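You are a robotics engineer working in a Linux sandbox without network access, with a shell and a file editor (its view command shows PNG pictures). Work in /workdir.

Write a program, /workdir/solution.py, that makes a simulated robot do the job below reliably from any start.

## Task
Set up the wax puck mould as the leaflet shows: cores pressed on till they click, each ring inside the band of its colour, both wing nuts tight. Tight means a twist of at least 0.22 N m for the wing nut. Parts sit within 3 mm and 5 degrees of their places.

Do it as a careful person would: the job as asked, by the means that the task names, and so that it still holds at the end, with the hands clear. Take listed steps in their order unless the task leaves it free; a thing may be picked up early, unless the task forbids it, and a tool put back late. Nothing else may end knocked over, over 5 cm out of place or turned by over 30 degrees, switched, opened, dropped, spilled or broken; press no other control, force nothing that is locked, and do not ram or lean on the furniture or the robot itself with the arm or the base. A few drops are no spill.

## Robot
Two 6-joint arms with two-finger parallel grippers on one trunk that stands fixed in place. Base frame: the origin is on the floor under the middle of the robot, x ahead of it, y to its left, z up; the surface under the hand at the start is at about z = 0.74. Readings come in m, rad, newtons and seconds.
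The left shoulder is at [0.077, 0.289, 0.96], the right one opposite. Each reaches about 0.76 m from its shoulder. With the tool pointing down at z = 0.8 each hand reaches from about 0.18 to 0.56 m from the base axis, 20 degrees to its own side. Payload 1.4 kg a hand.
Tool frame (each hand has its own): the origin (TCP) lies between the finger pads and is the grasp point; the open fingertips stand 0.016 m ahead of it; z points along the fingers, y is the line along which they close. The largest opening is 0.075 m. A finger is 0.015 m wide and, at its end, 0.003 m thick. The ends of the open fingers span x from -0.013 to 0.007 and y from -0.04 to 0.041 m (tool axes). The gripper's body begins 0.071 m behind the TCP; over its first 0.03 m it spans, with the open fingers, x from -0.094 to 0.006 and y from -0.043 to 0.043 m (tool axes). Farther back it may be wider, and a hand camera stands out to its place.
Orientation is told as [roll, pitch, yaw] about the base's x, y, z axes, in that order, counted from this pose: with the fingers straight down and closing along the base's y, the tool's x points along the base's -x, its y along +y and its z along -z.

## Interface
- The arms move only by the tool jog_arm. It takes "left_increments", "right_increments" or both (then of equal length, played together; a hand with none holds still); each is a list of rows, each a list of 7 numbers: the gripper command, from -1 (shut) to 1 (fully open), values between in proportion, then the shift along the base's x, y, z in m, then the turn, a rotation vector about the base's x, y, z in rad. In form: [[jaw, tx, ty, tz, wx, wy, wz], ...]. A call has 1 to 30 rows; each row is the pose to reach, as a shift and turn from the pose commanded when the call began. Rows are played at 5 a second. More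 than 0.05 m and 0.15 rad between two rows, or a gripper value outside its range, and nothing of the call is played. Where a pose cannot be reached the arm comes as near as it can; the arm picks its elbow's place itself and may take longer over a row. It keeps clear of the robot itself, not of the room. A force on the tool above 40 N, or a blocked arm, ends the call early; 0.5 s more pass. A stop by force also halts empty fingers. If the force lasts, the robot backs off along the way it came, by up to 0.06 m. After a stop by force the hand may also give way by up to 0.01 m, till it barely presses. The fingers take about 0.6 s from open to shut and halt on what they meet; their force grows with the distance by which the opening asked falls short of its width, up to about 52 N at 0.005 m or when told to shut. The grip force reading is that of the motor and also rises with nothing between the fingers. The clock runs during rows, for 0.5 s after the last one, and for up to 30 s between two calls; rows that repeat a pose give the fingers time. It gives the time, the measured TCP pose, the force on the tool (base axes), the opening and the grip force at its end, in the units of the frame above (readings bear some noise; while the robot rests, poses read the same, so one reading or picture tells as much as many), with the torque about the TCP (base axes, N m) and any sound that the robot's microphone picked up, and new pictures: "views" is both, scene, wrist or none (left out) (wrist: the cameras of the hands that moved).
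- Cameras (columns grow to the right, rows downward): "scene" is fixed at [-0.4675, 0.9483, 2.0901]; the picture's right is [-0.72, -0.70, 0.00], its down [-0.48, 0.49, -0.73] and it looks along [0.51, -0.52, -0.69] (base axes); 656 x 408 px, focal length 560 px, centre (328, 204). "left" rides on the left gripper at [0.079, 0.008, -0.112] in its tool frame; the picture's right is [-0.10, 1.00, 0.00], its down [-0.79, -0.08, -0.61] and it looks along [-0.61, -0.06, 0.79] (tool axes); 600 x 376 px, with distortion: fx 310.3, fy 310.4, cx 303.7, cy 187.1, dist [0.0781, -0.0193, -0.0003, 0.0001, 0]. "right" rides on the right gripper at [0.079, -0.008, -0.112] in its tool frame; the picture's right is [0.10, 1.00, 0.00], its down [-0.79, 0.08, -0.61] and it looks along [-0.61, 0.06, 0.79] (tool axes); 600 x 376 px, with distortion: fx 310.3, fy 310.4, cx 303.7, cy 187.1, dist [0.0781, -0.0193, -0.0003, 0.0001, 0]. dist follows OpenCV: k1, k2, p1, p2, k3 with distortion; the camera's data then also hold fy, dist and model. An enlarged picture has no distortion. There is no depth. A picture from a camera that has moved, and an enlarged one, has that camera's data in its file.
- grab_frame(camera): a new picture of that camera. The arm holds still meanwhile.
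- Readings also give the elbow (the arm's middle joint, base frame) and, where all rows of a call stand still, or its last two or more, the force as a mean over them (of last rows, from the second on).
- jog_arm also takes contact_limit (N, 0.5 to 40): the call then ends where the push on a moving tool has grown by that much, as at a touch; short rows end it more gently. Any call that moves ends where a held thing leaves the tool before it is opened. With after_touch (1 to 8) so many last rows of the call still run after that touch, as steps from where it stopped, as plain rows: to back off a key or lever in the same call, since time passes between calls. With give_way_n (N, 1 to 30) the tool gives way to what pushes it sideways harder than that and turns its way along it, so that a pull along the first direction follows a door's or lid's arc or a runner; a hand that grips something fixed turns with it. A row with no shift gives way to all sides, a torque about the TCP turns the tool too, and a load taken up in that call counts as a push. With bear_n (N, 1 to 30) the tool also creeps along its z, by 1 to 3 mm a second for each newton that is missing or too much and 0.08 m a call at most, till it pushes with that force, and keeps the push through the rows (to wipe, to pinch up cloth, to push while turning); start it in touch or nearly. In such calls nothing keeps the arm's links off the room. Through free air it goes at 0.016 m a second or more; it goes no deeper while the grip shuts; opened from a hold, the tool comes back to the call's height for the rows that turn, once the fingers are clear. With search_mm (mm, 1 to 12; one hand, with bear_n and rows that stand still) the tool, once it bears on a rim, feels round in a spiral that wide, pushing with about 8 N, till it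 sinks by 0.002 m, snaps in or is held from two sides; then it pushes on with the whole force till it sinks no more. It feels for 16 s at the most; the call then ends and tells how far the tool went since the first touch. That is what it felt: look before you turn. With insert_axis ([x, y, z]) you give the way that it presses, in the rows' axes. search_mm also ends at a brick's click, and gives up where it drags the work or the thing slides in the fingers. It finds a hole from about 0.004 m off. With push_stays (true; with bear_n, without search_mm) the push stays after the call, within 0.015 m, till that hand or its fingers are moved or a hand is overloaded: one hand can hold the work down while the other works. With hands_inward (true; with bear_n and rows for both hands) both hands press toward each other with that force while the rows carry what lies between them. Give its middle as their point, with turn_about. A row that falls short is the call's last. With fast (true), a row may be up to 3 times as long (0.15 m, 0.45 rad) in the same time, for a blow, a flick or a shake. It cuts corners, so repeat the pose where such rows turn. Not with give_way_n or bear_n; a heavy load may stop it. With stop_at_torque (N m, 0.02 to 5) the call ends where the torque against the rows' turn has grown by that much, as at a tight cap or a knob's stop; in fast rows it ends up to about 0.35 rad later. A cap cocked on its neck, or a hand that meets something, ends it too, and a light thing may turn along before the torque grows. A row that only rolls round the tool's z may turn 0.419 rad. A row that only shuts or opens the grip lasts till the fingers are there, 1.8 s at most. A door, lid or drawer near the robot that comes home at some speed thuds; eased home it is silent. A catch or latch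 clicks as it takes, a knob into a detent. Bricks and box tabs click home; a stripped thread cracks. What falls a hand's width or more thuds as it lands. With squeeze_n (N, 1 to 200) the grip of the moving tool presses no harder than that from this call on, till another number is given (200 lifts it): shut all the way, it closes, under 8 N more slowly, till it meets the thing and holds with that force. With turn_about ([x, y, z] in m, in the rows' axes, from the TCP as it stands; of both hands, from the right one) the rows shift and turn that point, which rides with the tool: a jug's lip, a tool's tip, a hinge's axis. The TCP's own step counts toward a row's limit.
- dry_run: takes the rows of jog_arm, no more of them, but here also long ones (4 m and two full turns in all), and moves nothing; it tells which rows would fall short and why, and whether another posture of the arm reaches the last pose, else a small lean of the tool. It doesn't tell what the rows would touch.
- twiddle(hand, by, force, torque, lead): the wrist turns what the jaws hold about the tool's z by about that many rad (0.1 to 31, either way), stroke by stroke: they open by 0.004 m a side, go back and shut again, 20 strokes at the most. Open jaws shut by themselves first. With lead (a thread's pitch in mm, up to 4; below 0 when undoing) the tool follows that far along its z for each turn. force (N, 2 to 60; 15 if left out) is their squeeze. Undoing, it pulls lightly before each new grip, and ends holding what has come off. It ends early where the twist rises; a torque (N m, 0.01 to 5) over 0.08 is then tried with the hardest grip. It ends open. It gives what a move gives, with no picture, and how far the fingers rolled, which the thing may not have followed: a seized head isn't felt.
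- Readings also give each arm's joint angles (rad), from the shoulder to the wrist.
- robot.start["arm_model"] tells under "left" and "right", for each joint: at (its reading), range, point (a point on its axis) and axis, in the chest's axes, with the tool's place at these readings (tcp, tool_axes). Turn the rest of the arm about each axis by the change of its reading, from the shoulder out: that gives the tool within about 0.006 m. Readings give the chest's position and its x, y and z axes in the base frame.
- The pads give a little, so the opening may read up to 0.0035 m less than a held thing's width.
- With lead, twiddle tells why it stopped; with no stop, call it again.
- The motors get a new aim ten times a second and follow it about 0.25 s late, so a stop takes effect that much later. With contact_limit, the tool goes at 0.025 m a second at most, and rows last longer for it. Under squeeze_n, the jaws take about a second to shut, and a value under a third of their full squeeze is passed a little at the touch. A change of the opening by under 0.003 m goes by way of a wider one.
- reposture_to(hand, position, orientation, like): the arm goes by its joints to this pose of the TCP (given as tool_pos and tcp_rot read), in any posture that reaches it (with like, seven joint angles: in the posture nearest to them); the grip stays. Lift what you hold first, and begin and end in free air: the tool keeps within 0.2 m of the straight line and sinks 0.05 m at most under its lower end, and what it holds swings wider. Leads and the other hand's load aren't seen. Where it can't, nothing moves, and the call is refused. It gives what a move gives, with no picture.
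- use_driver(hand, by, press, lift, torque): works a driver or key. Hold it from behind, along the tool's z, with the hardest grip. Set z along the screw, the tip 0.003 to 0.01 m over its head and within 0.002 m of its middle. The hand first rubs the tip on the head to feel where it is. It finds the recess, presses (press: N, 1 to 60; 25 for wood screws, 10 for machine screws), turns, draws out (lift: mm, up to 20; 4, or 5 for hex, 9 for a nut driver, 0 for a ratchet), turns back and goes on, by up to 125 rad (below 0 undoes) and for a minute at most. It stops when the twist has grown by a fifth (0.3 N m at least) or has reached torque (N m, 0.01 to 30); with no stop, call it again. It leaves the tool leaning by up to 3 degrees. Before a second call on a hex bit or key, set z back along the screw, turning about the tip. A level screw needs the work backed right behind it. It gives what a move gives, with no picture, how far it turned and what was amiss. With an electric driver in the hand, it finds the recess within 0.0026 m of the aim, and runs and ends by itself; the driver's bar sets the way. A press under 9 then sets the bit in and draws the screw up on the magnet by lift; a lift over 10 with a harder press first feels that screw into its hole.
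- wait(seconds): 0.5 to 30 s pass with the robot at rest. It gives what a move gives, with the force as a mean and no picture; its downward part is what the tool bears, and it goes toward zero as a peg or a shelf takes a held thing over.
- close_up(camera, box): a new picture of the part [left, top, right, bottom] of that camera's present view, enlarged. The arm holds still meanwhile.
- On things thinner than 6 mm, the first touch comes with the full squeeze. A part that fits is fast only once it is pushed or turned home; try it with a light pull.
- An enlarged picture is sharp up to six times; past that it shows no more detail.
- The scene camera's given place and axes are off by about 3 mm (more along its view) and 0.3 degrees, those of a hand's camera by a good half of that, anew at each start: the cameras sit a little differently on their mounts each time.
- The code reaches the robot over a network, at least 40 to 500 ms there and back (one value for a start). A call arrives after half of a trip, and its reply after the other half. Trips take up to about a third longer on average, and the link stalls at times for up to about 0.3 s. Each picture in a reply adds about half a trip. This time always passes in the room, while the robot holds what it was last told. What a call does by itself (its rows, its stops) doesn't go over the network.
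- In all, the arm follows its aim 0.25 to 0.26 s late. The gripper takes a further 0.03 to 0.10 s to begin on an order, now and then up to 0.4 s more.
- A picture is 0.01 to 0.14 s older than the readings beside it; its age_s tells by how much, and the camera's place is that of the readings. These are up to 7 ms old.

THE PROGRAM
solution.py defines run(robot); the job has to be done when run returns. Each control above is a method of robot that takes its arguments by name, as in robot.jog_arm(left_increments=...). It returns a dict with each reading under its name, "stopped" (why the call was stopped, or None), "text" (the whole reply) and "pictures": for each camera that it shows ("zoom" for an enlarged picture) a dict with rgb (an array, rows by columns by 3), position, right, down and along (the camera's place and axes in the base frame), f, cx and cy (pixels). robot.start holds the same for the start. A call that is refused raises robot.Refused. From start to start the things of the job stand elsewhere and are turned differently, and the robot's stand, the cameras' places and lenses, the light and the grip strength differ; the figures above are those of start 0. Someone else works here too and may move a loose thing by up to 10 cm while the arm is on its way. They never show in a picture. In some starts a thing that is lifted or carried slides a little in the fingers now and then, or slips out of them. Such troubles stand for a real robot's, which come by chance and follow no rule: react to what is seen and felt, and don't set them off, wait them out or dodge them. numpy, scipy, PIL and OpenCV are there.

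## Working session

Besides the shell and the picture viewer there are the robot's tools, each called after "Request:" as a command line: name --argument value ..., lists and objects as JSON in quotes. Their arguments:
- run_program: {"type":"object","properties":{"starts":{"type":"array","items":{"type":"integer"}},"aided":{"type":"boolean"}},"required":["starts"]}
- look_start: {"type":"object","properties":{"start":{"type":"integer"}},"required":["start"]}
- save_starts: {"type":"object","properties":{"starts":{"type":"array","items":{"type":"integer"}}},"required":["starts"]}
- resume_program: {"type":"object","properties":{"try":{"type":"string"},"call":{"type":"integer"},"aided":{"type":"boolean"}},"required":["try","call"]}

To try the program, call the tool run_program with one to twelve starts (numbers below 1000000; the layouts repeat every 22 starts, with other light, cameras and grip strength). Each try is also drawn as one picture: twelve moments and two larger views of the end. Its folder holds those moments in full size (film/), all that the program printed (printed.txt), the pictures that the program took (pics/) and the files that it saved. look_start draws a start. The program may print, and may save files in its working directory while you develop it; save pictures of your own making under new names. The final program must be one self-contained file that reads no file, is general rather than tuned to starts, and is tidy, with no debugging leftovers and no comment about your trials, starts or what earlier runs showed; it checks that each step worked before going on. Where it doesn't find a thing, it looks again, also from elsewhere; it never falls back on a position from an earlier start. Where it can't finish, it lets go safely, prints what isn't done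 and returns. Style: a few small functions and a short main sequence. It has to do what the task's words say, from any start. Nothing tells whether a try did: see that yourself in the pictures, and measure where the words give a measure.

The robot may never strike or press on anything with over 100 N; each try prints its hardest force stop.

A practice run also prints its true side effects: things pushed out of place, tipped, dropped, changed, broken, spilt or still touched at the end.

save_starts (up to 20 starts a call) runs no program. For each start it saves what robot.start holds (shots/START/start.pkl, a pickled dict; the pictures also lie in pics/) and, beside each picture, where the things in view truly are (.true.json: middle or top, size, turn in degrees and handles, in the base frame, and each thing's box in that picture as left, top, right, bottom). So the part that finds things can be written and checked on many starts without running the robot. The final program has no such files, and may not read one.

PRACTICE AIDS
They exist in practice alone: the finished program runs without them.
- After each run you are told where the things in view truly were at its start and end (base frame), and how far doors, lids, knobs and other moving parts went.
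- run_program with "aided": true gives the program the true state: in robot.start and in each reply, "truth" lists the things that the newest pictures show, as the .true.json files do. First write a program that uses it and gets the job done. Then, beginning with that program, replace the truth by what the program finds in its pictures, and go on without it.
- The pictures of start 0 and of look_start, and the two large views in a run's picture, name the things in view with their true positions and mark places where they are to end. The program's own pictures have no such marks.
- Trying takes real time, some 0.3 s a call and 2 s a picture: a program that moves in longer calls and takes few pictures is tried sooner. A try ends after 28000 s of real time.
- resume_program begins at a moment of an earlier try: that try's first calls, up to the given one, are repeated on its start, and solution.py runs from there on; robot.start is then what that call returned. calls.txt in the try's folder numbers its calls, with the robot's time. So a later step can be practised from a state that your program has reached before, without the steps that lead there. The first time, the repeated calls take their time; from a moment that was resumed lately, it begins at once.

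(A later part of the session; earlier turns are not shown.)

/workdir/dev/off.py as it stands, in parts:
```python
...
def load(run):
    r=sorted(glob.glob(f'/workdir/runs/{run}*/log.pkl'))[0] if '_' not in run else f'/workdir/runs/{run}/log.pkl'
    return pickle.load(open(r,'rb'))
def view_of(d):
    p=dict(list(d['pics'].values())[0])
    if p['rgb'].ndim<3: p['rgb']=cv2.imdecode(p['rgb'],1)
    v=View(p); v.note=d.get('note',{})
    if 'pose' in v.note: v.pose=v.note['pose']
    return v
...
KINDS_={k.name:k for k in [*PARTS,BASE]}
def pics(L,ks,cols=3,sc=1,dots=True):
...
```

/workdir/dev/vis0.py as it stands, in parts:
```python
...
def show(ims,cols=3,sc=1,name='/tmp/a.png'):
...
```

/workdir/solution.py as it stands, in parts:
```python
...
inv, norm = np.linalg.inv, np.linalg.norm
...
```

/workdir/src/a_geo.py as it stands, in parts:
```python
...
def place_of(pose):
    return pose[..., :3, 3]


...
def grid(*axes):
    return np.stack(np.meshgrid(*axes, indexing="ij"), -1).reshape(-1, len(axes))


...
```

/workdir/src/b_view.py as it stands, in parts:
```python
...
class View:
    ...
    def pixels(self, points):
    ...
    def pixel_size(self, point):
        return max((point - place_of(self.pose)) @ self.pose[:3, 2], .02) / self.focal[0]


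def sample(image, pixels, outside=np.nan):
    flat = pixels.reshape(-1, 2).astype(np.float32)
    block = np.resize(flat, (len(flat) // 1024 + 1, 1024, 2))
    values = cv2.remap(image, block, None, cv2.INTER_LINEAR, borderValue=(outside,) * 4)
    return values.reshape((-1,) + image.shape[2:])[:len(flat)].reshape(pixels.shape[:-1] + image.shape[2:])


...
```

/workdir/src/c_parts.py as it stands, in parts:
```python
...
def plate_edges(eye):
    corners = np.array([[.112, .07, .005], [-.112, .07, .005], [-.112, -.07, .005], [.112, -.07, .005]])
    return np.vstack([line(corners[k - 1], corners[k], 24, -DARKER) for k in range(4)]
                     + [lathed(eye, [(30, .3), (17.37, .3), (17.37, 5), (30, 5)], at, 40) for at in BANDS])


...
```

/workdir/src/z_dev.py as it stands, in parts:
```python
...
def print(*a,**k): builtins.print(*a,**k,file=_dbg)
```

```bash
cd /workdir; cat dev/x_common.py; cat dev/e15.py; cat dev/e16.py
```

```text
def reachable(arm,pose,margin=.008):
    j,slack=arm.joints_to(pose)
    return (slack>margin)&(j[...,3]<-.08)&(abs(j[...,5])<2.0)&(abs(j[...,4])<1.45)&(j[...,2]<1.4)
def azimuth(arm,p): d=p-shoulder(arm.side); return np.arctan2(d[1],d[0])
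def park(arm): arm.go(shift([.25,.5*arm.side,.96])@hand_frame(.5*arm.side,0),pace=.045)
def truths(robot,n): return [t for t in robot.truth if t['name']==n]
def calibrate(arm,base):
    v=arm.look(); v.pose=arm.mount; F,sh=locate(v,np.eye(4),finger_edges(),np.array([.002]*3+[.002]*3)); arm.mount=inv(F)@arm.mount; print('fingers',sh,step_between(np.eye(4),F)*1000)
    obs=[]; c=place_of(base); az=azimuth(arm,c)
    for yaw,lean,d in[(-1.2,0,.22),(-.6,.4,.33),(0,-.15,.3),(0,.55,.22),(.6,.1,.2),(1.2,.3,.3)]:
        for k in range(20):
            R=hand_frame(az+yaw*.95**k,lean+.03*k); T=shift(c)@R@shift(-np.array([.079,0,-.112])-d*np.array([-.36,0,.933]))
            T[2,3]=max(T[2,3],.85)
            if reachable(arm,T): break
        arm.go(T,pace=.04); v=arm.look(); P,share,info=find_bands(v,base,.03)
        if share>.3: obs.append((arm.joints+arm.lash,inv(v.pose)@P,np.linalg.cholesky(inv(inv(info)+np.diag(np.square([.0005]*3+[.001]*3))))))
        J,S,W=map(np.array,zip(*obs))
        def res(u): return np.r_[(step_between(base,true_tool_pose(arm.side,J,u*ERROR_SIZES)@arm.mount@S)[:,None]@W).ravel(),u]
        r=least_squares(res,arm.error/ERROR_SIZES); arm.error=r.x*ERROR_SIZES
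        print('cal',round(share,2),step_between(base,P)*1000,round(r.cost,1))
    print(arm.error*1000)

def run(robot):
    robot=Logged(robot)
    try: go(robot)
    finally: robot.save()
def up(h): return shift([0,0,h])
def st(arm,tag,T=None):
    print('  #%d %s'%(len(arm.robot.LOG)-1,tag),'' if T is None else (step_between(T,arm.pose)*1000).round(1),'F',arm.read('wrist_force'),'M',arm.read('torque'),'gap',arm.read('finger_gap'),arm.read('grip_force'))
def travel(arm,T,z=.865):
    a=arm.pose; arm.go(up(max(z-a[2,3],0))@a,up(max(z-T[2,3],0))@T,T,pace=.035)
def see(arm,kind,P,doubt):
    T=arm.pose
    v=arm.look(place_of(P)+Z*kind.height/2,max(kind.radius,kind.height/2)*1.15+3*doubt[0])
    Q,s=locate(v,P,kind.outline(v,P),np.array(doubt)); arm.robot.note(kind=kind.name,fit=Q,guess=P,doubt=doubt)
    print('  see',kind.name,round(s,2),(step_between(P,Q)*1000).round(1)); return Q
def inhand(arm,kind,held):
    Q=see(arm,kind,arm.pose@held,[.001,.001,.001,.03,.03,.03]); return inv(arm.pose)@Q
def pick(arm,kind,P,yaw,lean):
    arm.opening=min(kind.width+.014,.075)
    G=lambda P:shift(place_of(P))@kind.grasp(yaw,lean)
    travel(arm,up(kind.height-kind.tip_height+.02)@G(P))
    P=see(arm,kind,P,[.004,.004,.002,.005,.005,.1])
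    arm.settle(up(kind.height-kind.tip_height+.004)@G(P),.001); arm.settle(G(P),.0007,.01); st(arm,'at grasp',G(P))
    P=see(arm,kind,P,[.001,.001,.001,.005,.005,.03]); arm.settle(G(P),.0007,.01)
    held=inv(arm.pose)@P; held[1,3]=0
    arm.grip(0,kind.squeeze); st(arm,'closed',G(P))
    arm.go(up(.03)@G(P),pace=.01); st(arm,'lifted',up(.03)@G(P))
    return inhand(arm,kind,held)
def rebase(arm,base):
    v=arm.look(); Q,s,I=fit_pose(v,base,BAND_EDGES,[.002]*3+[.005]*3,.004); print('  base',round(s,2),(step_between(base,Q)*1000).round(1)); return Q
def hover(arm,kind,held,base,seat,entry):
    travel(arm,up(entry+.035)@base@seat@inv(held))
    arm.go(up(entry+.016)@base@seat@inv(held),pace=.01)
    base=rebase(arm,base); held=inhand(arm,kind,held)
    T=base@seat@inv(held); st(arm,'hover',T)
    arm.go(up(entry+.006)@T,pace=.005); st(arm,'hover',T)
    return base@seat,held
def peck(arm,S,held,entry,force=2.5,tries=8):
    one=arm.strain(-Z,at=held); aim=up(entry)@S@inv(held)
    for k in range(tries):
        j=arm.station(aim)
        arm.play(arm.way(([j-1.5*one] if k else [])+[j,j+force*one],.004),True); arm.look()
        e=step_between(up(entry)@S,arm.pose@held); print('  peck',k,(e*1000).round(1),arm.read('wrist_force'))
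        if e[2]<-.0025: return True
        aim=shift(-e[:3]*[1,1,0])@aim
def press(arm,S,held,force,pace=.006):
    one=arm.strain(-Z,at=held); j=arm.station(S@inv(held))
    arm.play(arm.way([j+min(force,1)*one,j+force*one],pace),True); st(arm,'press %g'%force,S@inv(held))
def seat_for(arm,base,at,z,held,dyaw=0):
    p=place_of(base@shift([*at,0])); return shift([*at,z])@turn(Z,azimuth(arm,p)+dyaw-yaw_of(base)-yaw_of(inv(held)))
def restore(robot):
    le,re,lm,rm,base,start=pickle.load(open('/workdir/dev/cal.pkl','rb'))
    now=robot.start; robot.start=start
    L,R=Arm(robot,'left'),Arm(robot,'right')
    L.error,R.error,L.mount,R.mount=le,re,lm,rm
    L.reply=R.reply=robot.wait(seconds=.5)
    for a in L,R: a.joints=joints_for(a.side,a.reading())[0]
    return L,R,base,start['truth']
def orbit(arm,base,point,radius,specs,extra=()):
    az=azimuth(arm,point)
    for yaw,lean,d in specs:
        for k in range(20):
            R=hand_frame(az+yaw*.95**k,lean+.03*k); T=shift(point)@R@shift(-np.array([.079,0,-.112])-d*np.array([-.36,0,.933]))
            T[2,3]=max(T[2,3],.85)
            if reachable(arm,T): break
        arm.opening=.075; arm.go(T,pace=.04); arm.robot.wait(seconds=.5); arm.look(); arm.robot.note(orbit=1); arm.look(point,radius)
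        for p,r in extra: arm.look(p,r)
def least_lean(arm,kind,ps,lo=.1):
    for lean in np.arange(lo,.8,.05):
        if all(reachable(arm,shift(p)@kind.grasp(azimuth(arm,p),lean),.025) for p in ps): return lean
def extra(arm): print('    ',[l for l in arm.reply['text'].split('\n') if not l.startswith(('left','right','chest','clock'))])
def hover2(arm,kind,held,plate,at,z,dyaw,entry):
    S=plate@seat_for(arm,plate,at,z,held,dyaw)
    travel(arm,up(entry+.035)@S@inv(held))
    arm.go(up(entry+.018)@S@inv(held),pace=.01)
    v=arm.look(); Q,s,I=fit_pose(v,plate,PLATE.outline(v,plate),[.002]*3+[.005]*3,.004); print('  plate',round(s,2),(step_between(plate,Q)*1000).round(1))
    top=Q@shift([*at,.022]); v=arm.look(place_of(top),.012)
    top2,s=locate(v,top,stud_edges(place_of(inv(top)@v.pose)),np.array([.001,.001,.0002,.001,.001,.001])); print('  stud',s,(step_between(top,top2)*1000).round(1))
    held=inhand(arm,kind,held)
    S=shift(place_of(top2)-place_of(top))@Q@inv(plate)@S
    T=S@inv(held); st(arm,'hover',T)
    arm.go(up(entry+.006)@T,pace=.005); st(arm,'hover',T)
    return S,held
def pickw(arm,kind,P,yaw,lean):
    arm.opening=min(kind.width+.014,.075)
    G=lambda P:shift(place_of(P))@kind.grasp(yaw,lean)
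    travel(arm,up(.03)@G(P))
    P=see(arm,kind,P,[.004,.004,.002,.005,.005,.1])
    arm.go(up(.012)@G(P),pace=.01); arm.settle(up(.003)@G(P),.001,.005)
    P=see(arm,kind,P,[.001,.001,.001,.005,.005,.03])
    j=arm.station(G(P)); arm.play(arm.way([j,j+1.5*arm.strain(-Z)],.004),True); st(arm,'touch',G(P))
    P=see(arm,kind,P,[.001,.001,.001,.005,.005,.03]); st(arm,'touch',G(P))
    held=inv(arm.pose)@P; held[1,3]=0
    arm.grip(0,kind.squeeze); st(arm,'closed',G(P))
    arm.go(G(P),up(.03)@G(P),pace=.01); st(arm,'lifted',up(.03)@G(P))
    return inhand(arm,kind,held)
def inhand2(arm,kind,held,doubt):
    P=arm.pose@held
    v=arm.look(place_of(P)+Z*kind.height/2,max(kind.radius,kind.height/2)*1.15+3*doubt[0]); P=arm.pose@held
    o=kind.outline(v,P); o=o[abs(carried(held,o[:,:3])[:,1])<kind.width/2-.0012]
    Q,s=locate(v,P,o,np.array(doubt)); arm.robot.note(kind=kind.name,fit=Q,guess=P,doubt=doubt,outline=o)
    print('  inhand',kind.name,round(s,2),(step_between(P,Q)*1000).round(1),place_of(inv(arm.pose)@Q)*1000); return inv(arm.pose)@Q
def pick3(arm,kind,P,yaw,lean):
    arm.opening=min(kind.width+.014,.075)
    G=lambda P:shift(place_of(P))@kind.grasp(yaw+wrapped(yaw_of(P)-yaw,np.pi)*(kind is NUT),lean)
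    travel(arm,up(.035)@G(P))
    P=see(arm,kind,P,[.004,.004,.002,.005,.005,.1])
    arm.go(up(.018)@G(P),pace=.01); arm.settle(up(.003)@G(P),.001,.005)
    P=see(arm,kind,P,[.001,.001,.001,.005,.005,.03])
    j=arm.station(G(P)); arm.play(arm.way([j,j+1.5*arm.strain(-Z)*(kind is WASHER)],.004),True); st(arm,'touch',G(P))
    P=see(arm,kind,P,[.001,.001,.001,.005,.005,.03]); st(arm,'touch',G(P))
    held=inv(arm.pose)@P; held[1,3]=0
    arm.grip(0,kind.squeeze); st(arm,'closed',G(P))
    held=inhand2(arm,kind,held,[.001,.001,.0003,.005,.005,.05])
    arm.go(G(P),up(.03)@G(P),pace=.01); st(arm,'lifted',up(.03)@G(P))
    return inhand2(arm,kind,held,[.0003,.0003,.0003,.005,.005,.01])
def hover3(arm,kind,held,plate,at,z,dyaw,entry):
    S=plate@seat_for(arm,plate,at,z,held,dyaw)
    travel(arm,up(entry+.033)@S@inv(held))
    v=arm.look(); Q,s,I=fit_pose(v,plate,PLATE.outline(v,plate),[.002]*3+[.005]*3,.004); print('  plate',round(s,2),(step_between(plate,Q)*1000).round(1))
    top=Q@shift([*at,.022]); v=arm.look(place_of(top),.012); o=stud_edges(place_of(inv(top)@v.pose))
    top2,s=locate(v,top,o,np.array([.001,.001,.0002,.001,.001,.001])); print('  stud',s,(step_between(top,top2)*1000).round(1)); arm.robot.note(fit=top2,outline=o)
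    held=inhand2(arm,kind,held,[.0003,.0003,.0003,.005,.005,.01])
    S=shift(place_of(top2)-place_of(top))@Q@inv(plate)@S
    T=S@inv(held); st(arm,'hover',T)
    arm.go(up(entry+.016)@T,pace=.01)
    arm.go(up(entry+.006)@T,pace=.005); st(arm,'hover',T)
    return S,held
def peck2(arm,S,held,entry,force=2.5,tries=25):
    one=arm.strain(-Z,at=held); off=np.zeros(3)
    for k in range(tries):
        want=.0005*np.sqrt(max(k-1,0))*np.array([np.cos(2.4*k),np.sin(2.4*k),0])
        j=arm.station(shift(want+off)@up(entry)@S@inv(held))
        arm.play(arm.way(([j-1.5*one] if k else [])+[j,j+force*one],.004),True); arm.look()
        e=step_between(up(entry)@S,arm.pose@held); print('  peck',k,(want*1000).round(1),(e*1000).round(1),arm.read('wrist_force'))
        if e[2]<-.003: return True
        off+=.6*(want-e[:3])*[1,1,0]
def see_nut(arm,S,zs):
    v=arm.look(place_of(S)+.01*Z,.03); best=[]
    for a in np.arange(0,np.pi,.08):
        P=shift(grid([0],[0],zs))@shift(grid(spread(.002,.001),spread(.002,.001),[0]))[:,None]@S@turn(Z,a); P=P.reshape(-1,4,4)
        sc=edge_scores(v,P,NUT.outline(v,P[len(P)//2]),3); best.append((sc.max(),P[sc.argmax()]))
    P=max(best,key=lambda b:b[0])[1]
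    Q,s,I=fit_pose(v,P,NUT.outline(v,P),[.001,.001,.002,.003,.003,.1],.001); arm.robot.note(kind='wing nut',fit=Q)
    print('  #%d nut'%(len(arm.robot.LOG)-1),round(s,2),(place_of(Q)-place_of(S))*1000,'yaw',np.degrees(yaw_of(Q))%180); return Q
def go(robot):
    L,R,base,T0=restore(robot)
    S=base@shift([.098,0,.041]); az=azimuth(R,place_of(S))
    def G(N,phi,h=0):
        F=hand_frame(az,0.33+.2*np.cos(phi))@turn(Z,-phi)
        T=shift(place_of(N)+Z*.006)@F@shift([np.clip(F[2,0]*.01,-.003,.003),0,0])
        low=carried(T,grid([-.0075,.0075],[-.0105,.0105],[.016]))[:,2].min()
        return T@shift([0,0,(max(S[2,3]+.001,N[2,3]-.002)-low)/F[2,2]-h])
    R.opening=.028; R.go(G(S,0,.04)); N=see_nut(R,S,np.arange(-.002,.01,.001))
    for k in range(16):
        w=wrapped(yaw_of(N)-az-.45,np.pi)+.45
        rows=R.way([R.station(G(N,w,.028))],.04); R.play(np.vstack([rows[::-1][::3][::-1],rows[-1:]]),fast=True)
        N=see_nut(R,shift((place_of(N)-place_of(S))*[1,1,0])@S,np.arange(-.002,.01,.001)); w+=wrapped(yaw_of(N)-az-w,np.pi); w=min(w,2)
        R.go(G(N,w,.008),G(N,w),pace=.008); R.grip(.018); R.look(place_of(N)+.01*Z,.03); st(R,'closed %.2f'%w,G(N,w))
        if norm(step_between(R.pose,G(N,w))[:3])>.006: return
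        end=-1.95; a0=w
        while True:
            R.play(R.way([R.joints_to(G(N,a,-.002))[0] for a in np.linspace(a0,end,9)[1:]],.03),True,stop_at_torque=.3); st(R,'turned',G(N,end))
            why=R.reply['stopped'] or ''
            if 'left the tool' not in why: break
            a0=R.joints[5]
        stop=bool(why)
        if stop: R.look(place_of(N)+.01*Z,.03); R.reply=robot.wait(seconds=1); st(R,'rest')
        R.aim=None; R.opening=.028; R.go(R.pose@up(-.028),pace=.01)
        if stop: break
        N=shift(place_of(N))@turn(Z,az+end+.4)
    N=see_nut(R,shift((place_of(N)-place_of(S))*[1,1,0])@S,np.arange(-.002,.01,.001))
    if N[2,3]-S[2,3]>.002: return
    for rep in range(2):
        y=az+wrapped(yaw_of(N)-az-.4,np.pi)+.4
        R.go(up(.03)@shift(place_of(N))@NUT.grasp(y,0))
        N=see_nut(R,S,np.arange(-.002,.01,.001)); y=y+wrapped(yaw_of(N)-y,np.pi)
        G=lambda a:shift(place_of(N))@NUT.grasp(y-a,0)
        R.go(G(0),pace=.01); R.settle(G(0)); R.grip(0); st(R,'closed',G(0))
        for a in np.arange(.04,.7,.04):
            R.play(R.way([R.station(G(a))],.01),True); print('tight %.2f'%a,(step_between(G(a),R.pose)[5]*1000).round(),R.read('torque')[2],R.read('finger_gap'))
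            if abs(R.read('torque')[2])>(.6,1.5)[rep] or R.reply['stopped']: break
        R.go(R.pose); R.grip(.04); R.go(up(.04)@R.pose); N=see_nut(R,S,np.arange(-.002,.01,.001))
def go(robot):
    L,R=Arm(robot,'left'),Arm(robot,'right')
    t=truths(robot,'mould base')[0]; base=shift([*t['centre'][:2],BASE_TOP])@turn(Z,np.radians(t['yaw']))
    for a in L,R: a.go(shift([.21,.36*a.side,1])@hand_frame(0,0),pace=.045)
    for a in L,R:
        calibrate(a,base)
        for x,z,lean in[(.49,1.01,.25),(.42,1.01,.12),(.33,1.0,0.03),(.21,1.0,0)]:
            a.go(shift([x,.3*a.side,z])@hand_frame(0,lean),pace=.045); a.look(); robot.note(survey='whole')
            for box in([0,0,310,194],[290,0,600,194]):
                robot.close_up(camera=a.name,box=box); robot.note(survey='part',pose=a.pose@a.mount,arm=a.name)
        print('truth')
    pickle.dump((L.error,R.error,L.mount,R.mount,base),open('cal.pkl','wb'))
```

```bash
cd /workdir; cat dev/off.py dev/det.py dev/mk.sh; sed -i 's/for at in BANDS\])/for at in PINS])/' src/c_parts.py; cd dev; time OMP_NUM_THREADS=1 python3 det.py
```

```text
# offline helpers: from off import *
import glob,sys
for _f in sorted(glob.glob('/workdir/src/[a-y]_*.py')): exec(compile(open(_f).read(),_f,'exec'))
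import pickle,time
from vis0 import show
np.set_printoptions(precision=2,suppress=True,linewidth=200)
def load(run):
    r=sorted(glob.glob(f'/workdir/runs/{run}*/log.pkl'))[0] if '_' not in run else f'/workdir/runs/{run}/log.pkl'
    return pickle.load(open(r,'rb'))
def view_of(d):
    p=dict(list(d['pics'].values())[0])
    if p['rgb'].ndim<3: p['rgb']=cv2.imdecode(p['rgb'],1)
    v=View(p); v.note=d.get('note',{})
    if 'pose' in v.note: v.pose=v.note['pose']
    return v
def rect(v,T,w,h,res):
    g=grid(-np.arange(-h/2,h/2,res),np.arange(-w/2,w/2,res),[0])[:,[1,0,2]]
    return sample(v.rgb,v.pixels(carried(T,g)),0).reshape(len(np.arange(-h/2,h/2,res)),-1,3).copy()
def overlay(v,pose,outline,im=None,col=(255,0,255)):
    im=v.rgb.copy() if im is None else im
    for q in v.pixels(carried(pose,outline[:,:3])): cv2.circle(im,(int(q[0]*16),int(q[1]*16)),14,col,-1,cv2.LINE_8,4)
    return im
def rd(d,n='left'):
    spin = Rotation.from_euler("xyz", d[n+"_tcp_rot"]).as_rotvec()
    return shift(d[n+"_tool_pos"]) @ turn(spin) @ DOWN
def raw(d):
    p=dict(list(d['pics'].values())[0])
    if p['rgb'].ndim<3: p['rgb']=cv2.imdecode(p['rgb'],1)
    return View(p)
KINDS_={k.name:k for k in [*PARTS,BASE]}
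def pics(L,ks,cols=3,sc=1,dots=True):
    ims=[]
    for k in ks:
        if 'pics' not in L[k][2]: continue
        v=view_of(L[k][2]); im=v.rgb
        if dots and 'fit' in v.note: im=overlay(v,v.note['fit'],v.note['outline'] if 'outline' in v.note else KINDS_[v.note['kind']].outline(v,v.note['fit']))
        im=im.astype(np.uint8); cv2.putText(im,str(k),(3,14),0,.5,(255,255,0)); ims.append(im)
    show(ims,cols,sc)
from off import *
NAMES={'disc':'stamp disc','core':'mould core','orange ring':'mould ring','teal ring':'mould ring','clamp plate':'clamp plate','washer':'thick washer','wing nut':'wing nut','base':'mould base'}
def one(r):
    L=pickle.load(open(r+'/log.pkl','rb')); T=[t for _,_,d in L for t in d.get('truth') or []]; out=[]
    for k,(_,kw,d) in enumerate(L):
        if d.get('note',{}).get('survey')=='part':
            if r.endswith('start3') and d['note']['arm']=='left': continue
            v=view_of(d)
            for kind in PARTS:
                for sc,P in likely_places(v,kind,8):
                    Q,s=locate(v,P,kind.outline(v,P),np.array([.002,.002,.005,.01,.01,.1]))
                    e=edge_scores(v,Q,kind.outline(v,Q),1)
                    dd=min([norm(np.array(t['centre'][:2])-Q[:2,3]) for t in T if t['name']==NAMES[kind.name]]+[9])
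                    out.append((r,k,kind.name,sc,s,e,dd,P,Q))
    return out
if __name__=='__main__':
    from multiprocessing import Pool
    t=time.time(); R=sum(Pool(2).map(one,sorted(glob.glob('/workdir/runs/02[45]_*'))),[]); print(time.time()-t,len(R))
    pickle.dump(R,open('/tmp/det.pkl','wb'))
    ims=[]
    for kind in PARTS:
        im=np.full((300,400,3),255,np.uint8); cv2.putText(im,kind.name,(3,14),0,.5,(0,0,0))
        for g in range(1,6): cv2.line(im,(g*70,0),(g*70,300),(220,220,220)); cv2.line(im,(0,300-g*60),(400,300-g*60),(220,220,220))
        for r in sorted(R,key=lambda r:-r[6]):
            if r[2]==kind.name: cv2.circle(im,(int(r[3]*280),int(300-r[5]*300)),2,(0,160,0) if r[6]<.012 else (255,0,0),-1)
        ims.append(im)
    show(ims,4)
cd /workdir; cat src/[a-y]_*.py src/z_dev.py dev/x_common.py dev/$1.py > solution.py
188.844717502594 4306
real	3m9.599s
user	5m0.501s
sys	0m24.026s
```

View /tmp/a.png

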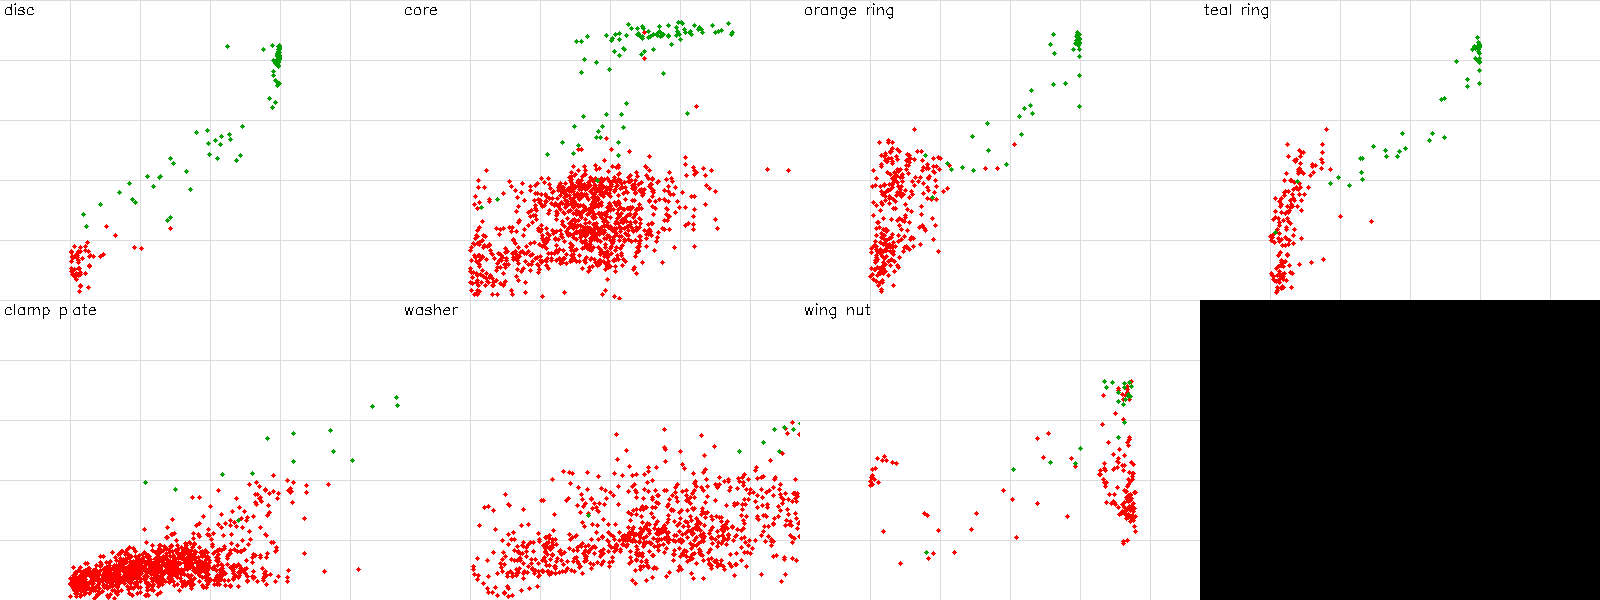

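```bash
cd /workdir/dev; cat > det2.py <<'E'
from off import *
R=pickle.load(open('/tmp/det.pkl','rb'))
ims=[]
for kind in [KINDS_[n] for n in sys.argv[1:]]:
    print(kind.name)
    for r in sorted({x[0] for x in R}):
        L=pickle.load(open(r+'/log.pkl','rb'))
        C=sorted([x for x in R if x[0]==r and x[2]==kind.name],key=lambda x:-min(x[3],float(3))*x[5]**2); K=[]
        for c in C:
            if all(norm(c[8][:2,3]-k[8][:2,3])>max(kind.radius,.02) for k in K): K.append(c)
        print(r[-7:],' | '.join('%.2f %.2f %.2f %3d'%(c[3],c[4],c[5],min(c[6]*1000,999)) for c in K[:PARTS[kind]+2]))
        for c in K[:4]:
            v=view_of(L[c[1]][2]); p=v.pixels(place_of(c[8])+Z*kind.height/2); h=max(kind.radius,kind.height/2)*1.8/v.pixel_size(place_of(c[8]))
            ims.append(sample(v.rgb,p+grid(np.linspace(-h,h,100),np.linspace(-h,h,100))[:,::-1].reshape(100,100,2),0).astype(np.uint8))
show(ims,12)
E
python3 det2.py washer "wing nut" "clamp plate"
```

```text
washer
_start1 1.73 0.89 0.60   4 | 1.57 0.47 0.58 128 | 1.37 0.83 0.58  10 | 2.22 0.38 0.36 258
start11 2.13 0.53 0.62  93 | 1.90 0.62 0.54   7 | 1.77 0.54 0.55  84 | 1.43 0.86 0.59   4
start14 2.21 0.73 0.54   3 | 1.50 0.79 0.51   7 | 1.46 0.36 0.49  90 | 1.08 0.51 0.55  66
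start16 2.29 0.85 0.60   9 | 1.57 0.46 0.54 269 | 1.51 0.79 0.54   5 | 2.25 0.40 0.36 266
start17 1.85 0.54 0.57 216 | 1.64 0.89 0.60   8 | 1.44 0.85 0.53   1 | 1.82 0.38 0.41 164
start20 2.04 0.89 0.63   4 | 1.56 0.86 0.60   5 | 1.43 0.50 0.55 133 | 1.91 0.42 0.42 131
_start3 1.72 0.75 0.63   5 | 1.53 0.84 0.59   5 | 1.72 0.29 0.39 387 | 1.09 0.60 0.48 459
_start4 2.10 0.88 0.58   4 | 1.57 0.91 0.66   4 | 1.40 0.56 0.59 225 | 2.07 0.38 0.40 418
_start7 1.99 0.82 0.58   4 | 1.47 0.70 0.66   3 | 1.70 0.53 0.57 110 | 2.02 0.34 0.38 285
_start9 1.70 0.70 0.53   3 | 1.30 0.83 0.53   4 | 1.89 0.42 0.42 338 | 1.66 0.32 0.42 236
wing nut
_start1 1.10 0.71 0.71  10 | 1.16 0.89 0.59  10 | 1.13 0.54 0.46 708 | 1.17 0.51 0.38 660
start11 1.18 0.89 0.71   3 | 1.15 0.86 0.68  99 | 1.17 0.35 0.40 346 | 1.18 0.28 0.35 412
start14 1.17 0.85 0.69 999 | 1.16 0.90 0.67 999 | 1.13 0.47 0.38 999 | 1.16 0.50 0.36 999
start16 1.17 0.85 0.69   5 | 1.08 0.82 0.68 268 | 1.19 0.36 0.45 573 | 1.20 0.36 0.36 638
start17 1.12 0.73 0.73   7 | 1.18 0.93 0.68 175 | 1.16 0.53 0.48 754 | 1.14 0.41 0.47 819
start20 1.17 0.95 0.71 999 | 1.14 0.64 0.70 999 | 1.18 0.54 0.54 999 | 1.18 0.35 0.46 999
_start3 1.16 0.89 0.72   6 | 1.14 0.89 0.69   3 | 1.10 0.44 0.35 376 | 0.30 0.57 0.48 149
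_start4 1.18 0.85 0.72   1 | 1.09 0.91 0.73   4 | 1.17 0.45 0.52 205 | 1.15 0.34 0.45 321
_start7 1.18 0.93 0.73 185 | 1.16 0.92 0.71   4 | 1.17 0.54 0.51 574 | 1.19 0.33 0.41 638
_start9 1.18 0.79 0.67 130 | 1.16 0.82 0.67   2 | 1.18 0.50 0.53 556 | 1.10 0.40 0.52 486
clamp plate
_start1 1.74 0.67 0.80   9 | 0.99 0.17 0.17 418 | 0.78 0.19 0.17 419
start11 1.42 0.57 0.65   2 | 0.57 0.24 0.18 381 | 0.68 0.12 0.15 565
start14 1.18 0.43 0.57   7 | 0.83 0.20 0.19 387 | 0.66 0.21 0.19 413
start16 1.42 0.56 0.68   6 | 0.71 0.26 0.22 401 | 0.66 0.16 0.17 528
start17 1.61 0.76 0.77   8 | 0.69 0.14 0.19 508 | 0.57 0.14 0.16 476
start20 1.51 0.61 0.72   5 | 0.91 0.17 0.15 387 | 0.73 0.18 0.17 215
_start3 1.66 0.70 0.80   3 | 0.67 0.19 0.13 226 | 0.36 0.12 0.12 445
_start4 1.63 0.72 0.79   4 | 0.62 0.26 0.22 457 | 0.76 0.17 0.18 481
_start7 1.54 0.56 0.70   3 | 0.68 0.18 0.19 515 | 0.63 0.14 0.16 480
_start9 1.56 0.61 0.71   1 | 0.68 0.16 0.17 726 | 0.64 0.15 0.17 517
```

View /tmp/a.png

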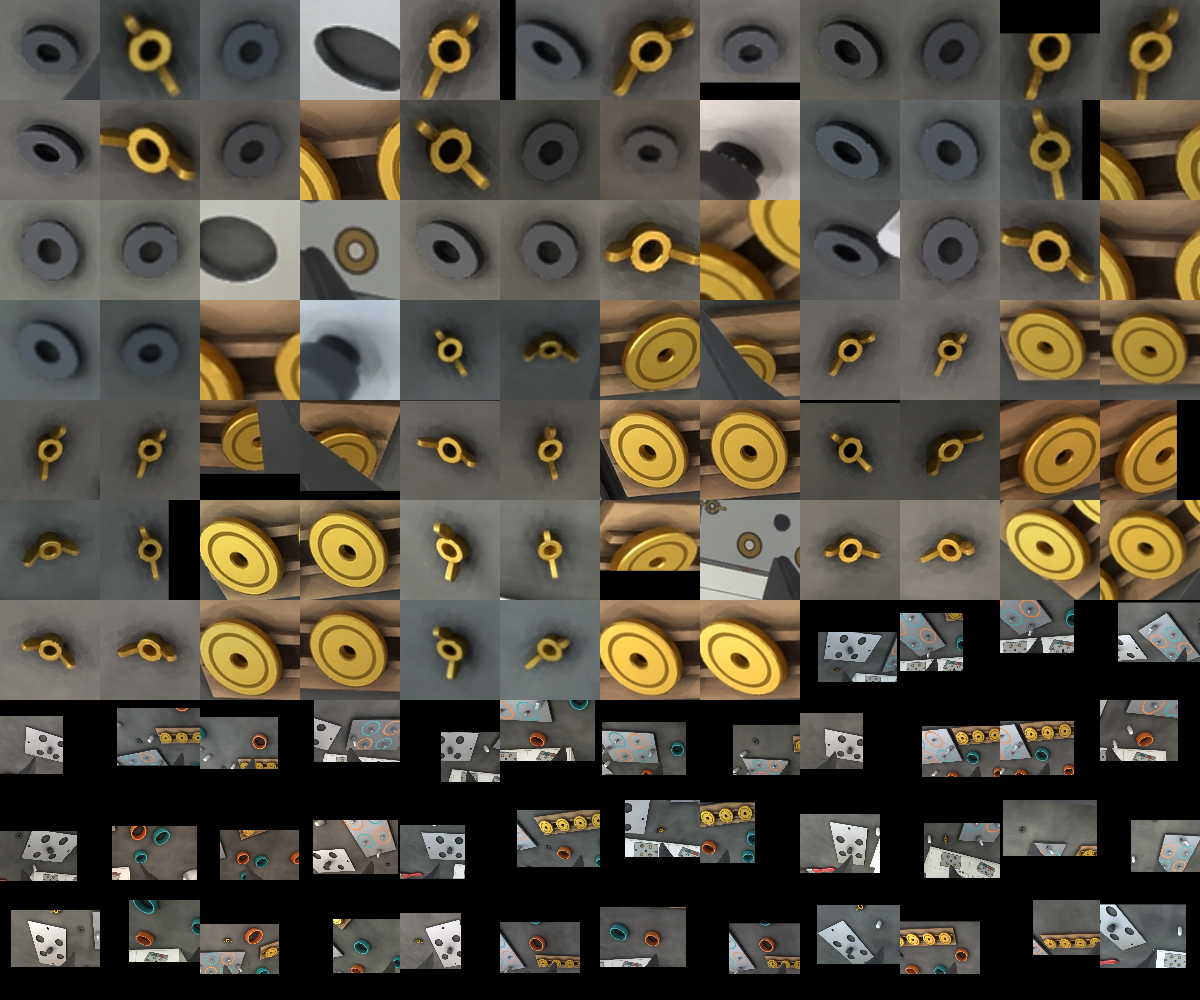

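```bash
cd /workdir; cat dev/e9.py dev/e10.py dev/e11.py | head -120; cat old/src_proto/c_base.py; cd dev; python3 -c "
from off import *
import glob
for r in sorted(glob.glob('/workdir/runs/01[2-6]*')):
    L=pickle.load(open(r+'/log.pkl','rb')); print(r,len(L),[k for k,l in enumerate(L) if l[2].get('note',{}).get('kind')=='clamp plate'])
"
```

```text
def go(robot):
    L,R,base,T0=restore(robot)
    for t,at,lean in zip([t for t in T0 if t['name']=='stamp disc'],BANDS,(.6,.1,.35,.35)):
        P=shift([*t['centre'][:2],DISC.foot]); print('disc',at,lean)
        held=pick(L,DISC,P,azimuth(L,place_of(P)),lean)
        S,held=hover(L,DISC,held,base,seat_for(L,base,at,0,held),.0195)
        if peck(L,S,held,.0195): press(L,S,held,2); press(L,S,held,1)
        L.grip(.058); L.go(up(.04)@S@inv(held),pace=.01)
def go(robot):
    L,R,base,T0=restore(robot)
    L.go(up(.05)@L.pose)
    orbit(L,base,place_of(base),.1,[(0,-.2,.23),(1.2,.2,.2),(-1.2,.2,.2)],[(place_of(base@shift([*at,0])),.04) for at in BANDS])
    park(L)
    for t,at in zip([t for t in T0 if t['name']=='mould core'][:2],[(.041,-.04),(-.041,.04)]):
        P=shift([*t['centre'][:2],CORE.foot]); lean=least_lean(R,CORE,[place_of(P),place_of(base@shift([*at,0]))]); print('core',at,lean)
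        held=pick(R,CORE,P,azimuth(R,place_of(P)),lean)
        S,held=hover(R,CORE,held,base,seat_for(R,base,at,.009,held),.0105)
        if peck(R,S,held,.0105):
            for f in (4,8,12,16,20,25,30,1):
                press(R,S,held,f,.015) if f==4 else R.play(R.way([R.station(S@inv(held))+f*R.strain(-Z,at=held)],.015),True)
                st(R,'F%g'%f,S@inv(held)); print([l for l in R.reply['text'].split('\n') if not l.startswith(('left','right','chest','clock'))])
        inhand(R,CORE,held)
        R.grip(.03); R.go(up(.05)@S@inv(held),pace=.01)
def go(robot):
    L,R,base,T0=restore(robot)
    at=(-.041,-.04); P=shift([.412,.179,DISC.foot])
    held=pick(L,DISC,P,azimuth(L,place_of(P)),.2)
    S,held=hover(L,DISC,held,base,seat_for(L,base,at,0,held),.0195)
    if peck(L,S,held,.0195,tries=15): press(L,S,held,2); press(L,S,held,1)
    L.grip(.058); L.go(up(.07)@S@inv(held),pace=.01)
    orbit(L,base,place_of(S),.04,[(0,-.4,.2),(0,.5,.2),(1.3,.2,.19),(-1.3,.2,.19),(-.5,0,.17)])
    for t,at in zip([t for t in T0 if t['name']=='mould ring'],[(.041,.04),(.041,-.04),(-.041,.04),(-.041,-.04)]):
        P=shift([*t['centre'][:2],TABLE]); lean=least_lean(L,RING,[place_of(P),place_of(base@shift([*at,0]))]); print('ring',at,lean)
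        held=pick(L,RING,P,azimuth(L,place_of(P)),lean)
        S,held=hover(L,RING,held,base,seat_for(L,base,at,0,held),.009)
        if peck(L,S,held,.009): press(L,S,held,1.5)
        L.grip(.068); L.go(up(.05)@S@inv(held),pace=.01)
    orbit(L,base,place_of(S),.045,[(0,-.4,.22),(0,.5,.2),(1.3,.2,.2),(-1.3,.2,.2)])
    park(L)
    print('RINGS DONE',len(robot.LOG)-1)
    P=shift([.632,-.297,TABLE])@turn(Z,np.radians(-86))
    orbit(R,base,place_of(P)+.015*Z,.03,[(0,0,.28),(.5,.4,.22),(-.6,.4,.22)],[(place_of(P@shift([s*.1,0,0])),.03) for s in(1,-1)])
    held=pick(R,PLATE,P,0,.55)
    S=base@up(.031)
    for d in([.08,.05,.06],[0,0,.1],[0,0,.06]):
        travel(R,shift(d)@S@inv(held)); R.look(); st(R,'view',shift(d)@S@inv(held))
    S,held=hover(R,PLATE,held,base,up(.031),.022)
    if peck(R,S,held,.022): press(R,S,held,4)
    else: return
    R.look()
    R.grip(.04); R.go(up(.05)@S@inv(held),pace=.01)
    print('PLATE DONE',len(robot.LOG)-1)
    orbit(R,base,place_of(base@shift([.1,0,.04])),.025,[(0,-.4,.2),(0,.5,.2),(1.3,.2,.2),(-1.3,.2,.2)])

# ---------------------------------------------------------------- the mould base; its origin is the middle of its top

BASE_TOP = TABLE + .014
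BANDS = {(.041, .04): "orange", (-.041, -.04): "orange", (.041, -.04): "teal", (-.041, .04): "teal"}
TINTS = {"orange": np.array([1, -.1, -.9]), "teal": np.array([-1, .5, .5])}
STUDS = [(.098, 0), (-.098, 0)]
BAND_EDGES = np.vstack([circle(radius, .0002, 48, at, sign * TINTS[colour])
                        for at, colour in BANDS.items() for radius, sign in ((.02845, -1), (.03293, 1))])


def find_bands(view, pose, reach):
    """The base's pose, from its coloured bands, when it lies within reach of the given pose."""
    step = 2 * MM
    poses = shift(grid(spread(reach, step), spread(reach, step), [0])) @ pose
    blur = max(step / view.pixel_size(place_of(pose)) / 2, 1)
    pose = poses[edge_scores(view, poses, BAND_EDGES[::3], blur).argmax()]
    return fit_pose(view, pose, BAND_EDGES, [.02] * 3 + [.05] * 3, 8 * MM)

/workdir/runs/012_start21 123 []
/workdir/runs/013_start21 145 []
/workdir/runs/014_start21 115 []
/workdir/runs/015_start21 89 []
/workdir/runs/016_start21 228 []
```

```bash
cd /workdir; grep -A45 "RINGS DONE" runs/016_start21/printed.txt | cut -c1-170; cd dev; python3 -c "
from off import *
L=load('016'); ks=[k for k,l in enumerate(L) if 'pics' in l[2] and k>180]; print(ks); pics(L,ks[:12],4,.66)
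"
```

```text
RINGS DONE 163
  see plate 0.61 [  1.9  -4.5   2.7  -9.4  -9.1 -10.5]
  #190 at grasp [-0.3  0.6 -0.7  2.1  0.9 -2.8] F [-2.7  0.1 -0.2] M [-0.02 -0.03  0.  ] gap 0.0382 0.0
  see plate 0.73 [-0.   0.6  0.2 -1.9  0.6 -0.4]
  #192 closed [ 0.1 -0.3 -0.4  3.5 -1.1 -1.5] F [-0.4 -0.1  1.2] M [-0.13  0.03 -0.07] gap 0.023 54.9
  #193 lifted [-13.8  -0.2 -25.8   1.9  54.8  -2.1] F [ 0.9 -0.3 -2.5] M [-0.07 -0.07  0.04] gap 0.023 54.9
  see plate 0.76 [-0.  -0.5 -0.3  1.  -6.5 -0.1]
  #196 view [  3.4  -1.7   2.4 -29.   10.4   9.1] F [ 0.1  0.4 -3. ] M [ 0.03  0.03 -0.01] gap 0.023 55.4
  #198 view [ -4.8  -4.2  -6.4 -23.3  18.3  -6.7] F [ 0.   0.1 -4.1] M [0.03 0.03 0.  ] gap 0.023 55.1
  #200 view [  3.    2.1  12.4  18.8 -28.7  -3.2] F [ 0.5  0.1 -4.7] M [-0.01 -0.03 -0.01] gap 0.023 55.1
  base 0.05 [ 1.3 -0.1  0.4  1.4 -0.  -0.9]
  see plate 0.71 [-0.2  0.1 -0.   1.4  1.5  0.3]
  #204 hover [-0.7  0.4 38.9  0.8  1.7  1.3] F [-0.2  0.  -3.9] M [0.   0.   0.02] gap 0.023 54.6
  #205 hover [ 0.4  1.  29.5  2.5 -1.4  1.2] F [ 0.3  0.  -4.3] M [-0.02  0.04  0.03] gap 0.023 54.8
  peck 0 [-2.  -1.6 -6.5 -0.7  3.  -2. ] [ 1.7  0.6 -3.8]
  #208 press 4 [-1.8 -2.  -1.  -3.1  3.8 -3.4] F [-0.6  1.3  2.6] M [-0.2   0.11 -0.11] gap 0.0232 55.4
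PLATE DONE 211
[181, 183, 191, 194, 196, 198, 200, 203, 204, 207, 209, 214, 215, 218, 219, 222, 223, 226, 227]Traceback (most recent call last):
  File "<string>", line 3, in <module>
    L=load('016'); ks=[k for k,l in enumerate(L) if 'pics' in l[2] and k>180]; print(ks); pics(L,ks[:12],4,.66)
                                                                                          ~~~~^^^^^^^^^^^^^^^^^
  File "/workdir/dev/off.py", line 36, in pics
    if dots and 'fit' in v.note: im=overlay(v,v.note['fit'],v.note['outline'] if 'outline' in v.note else KINDS_[v.note['kind']].outline(v,v.note['fit']))
                                                                                                          ~~~~~~^^^^^^^^^^^^^^^^
KeyError: 'plate'
```

View /tmp/a.png

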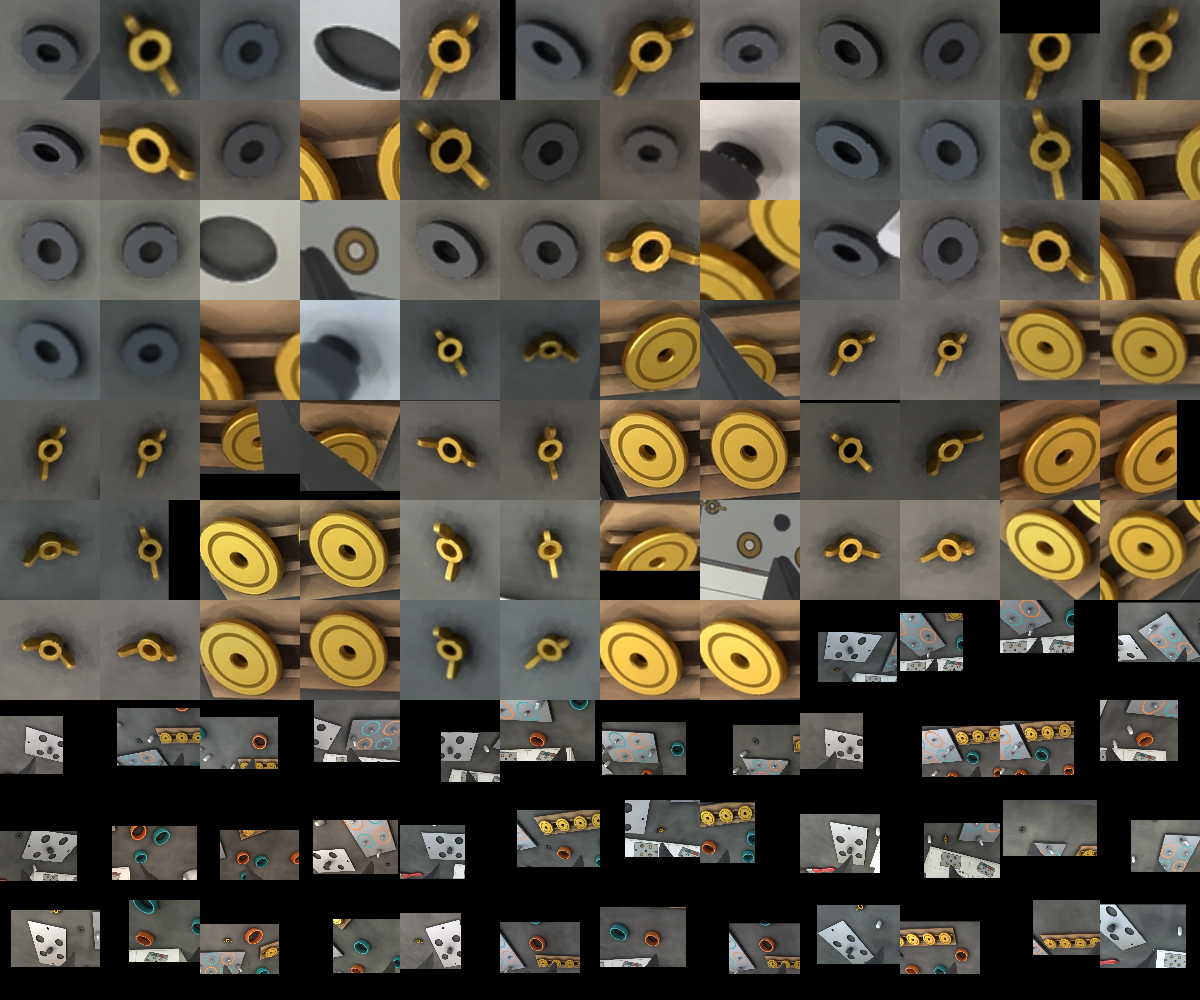

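```bash
cd /workdir/dev; python3 -c "
from off import *
L=load('016'); pics(L,[194,196,198,200,203,207],3,.8,False)
"
```

```text
(no output)
```

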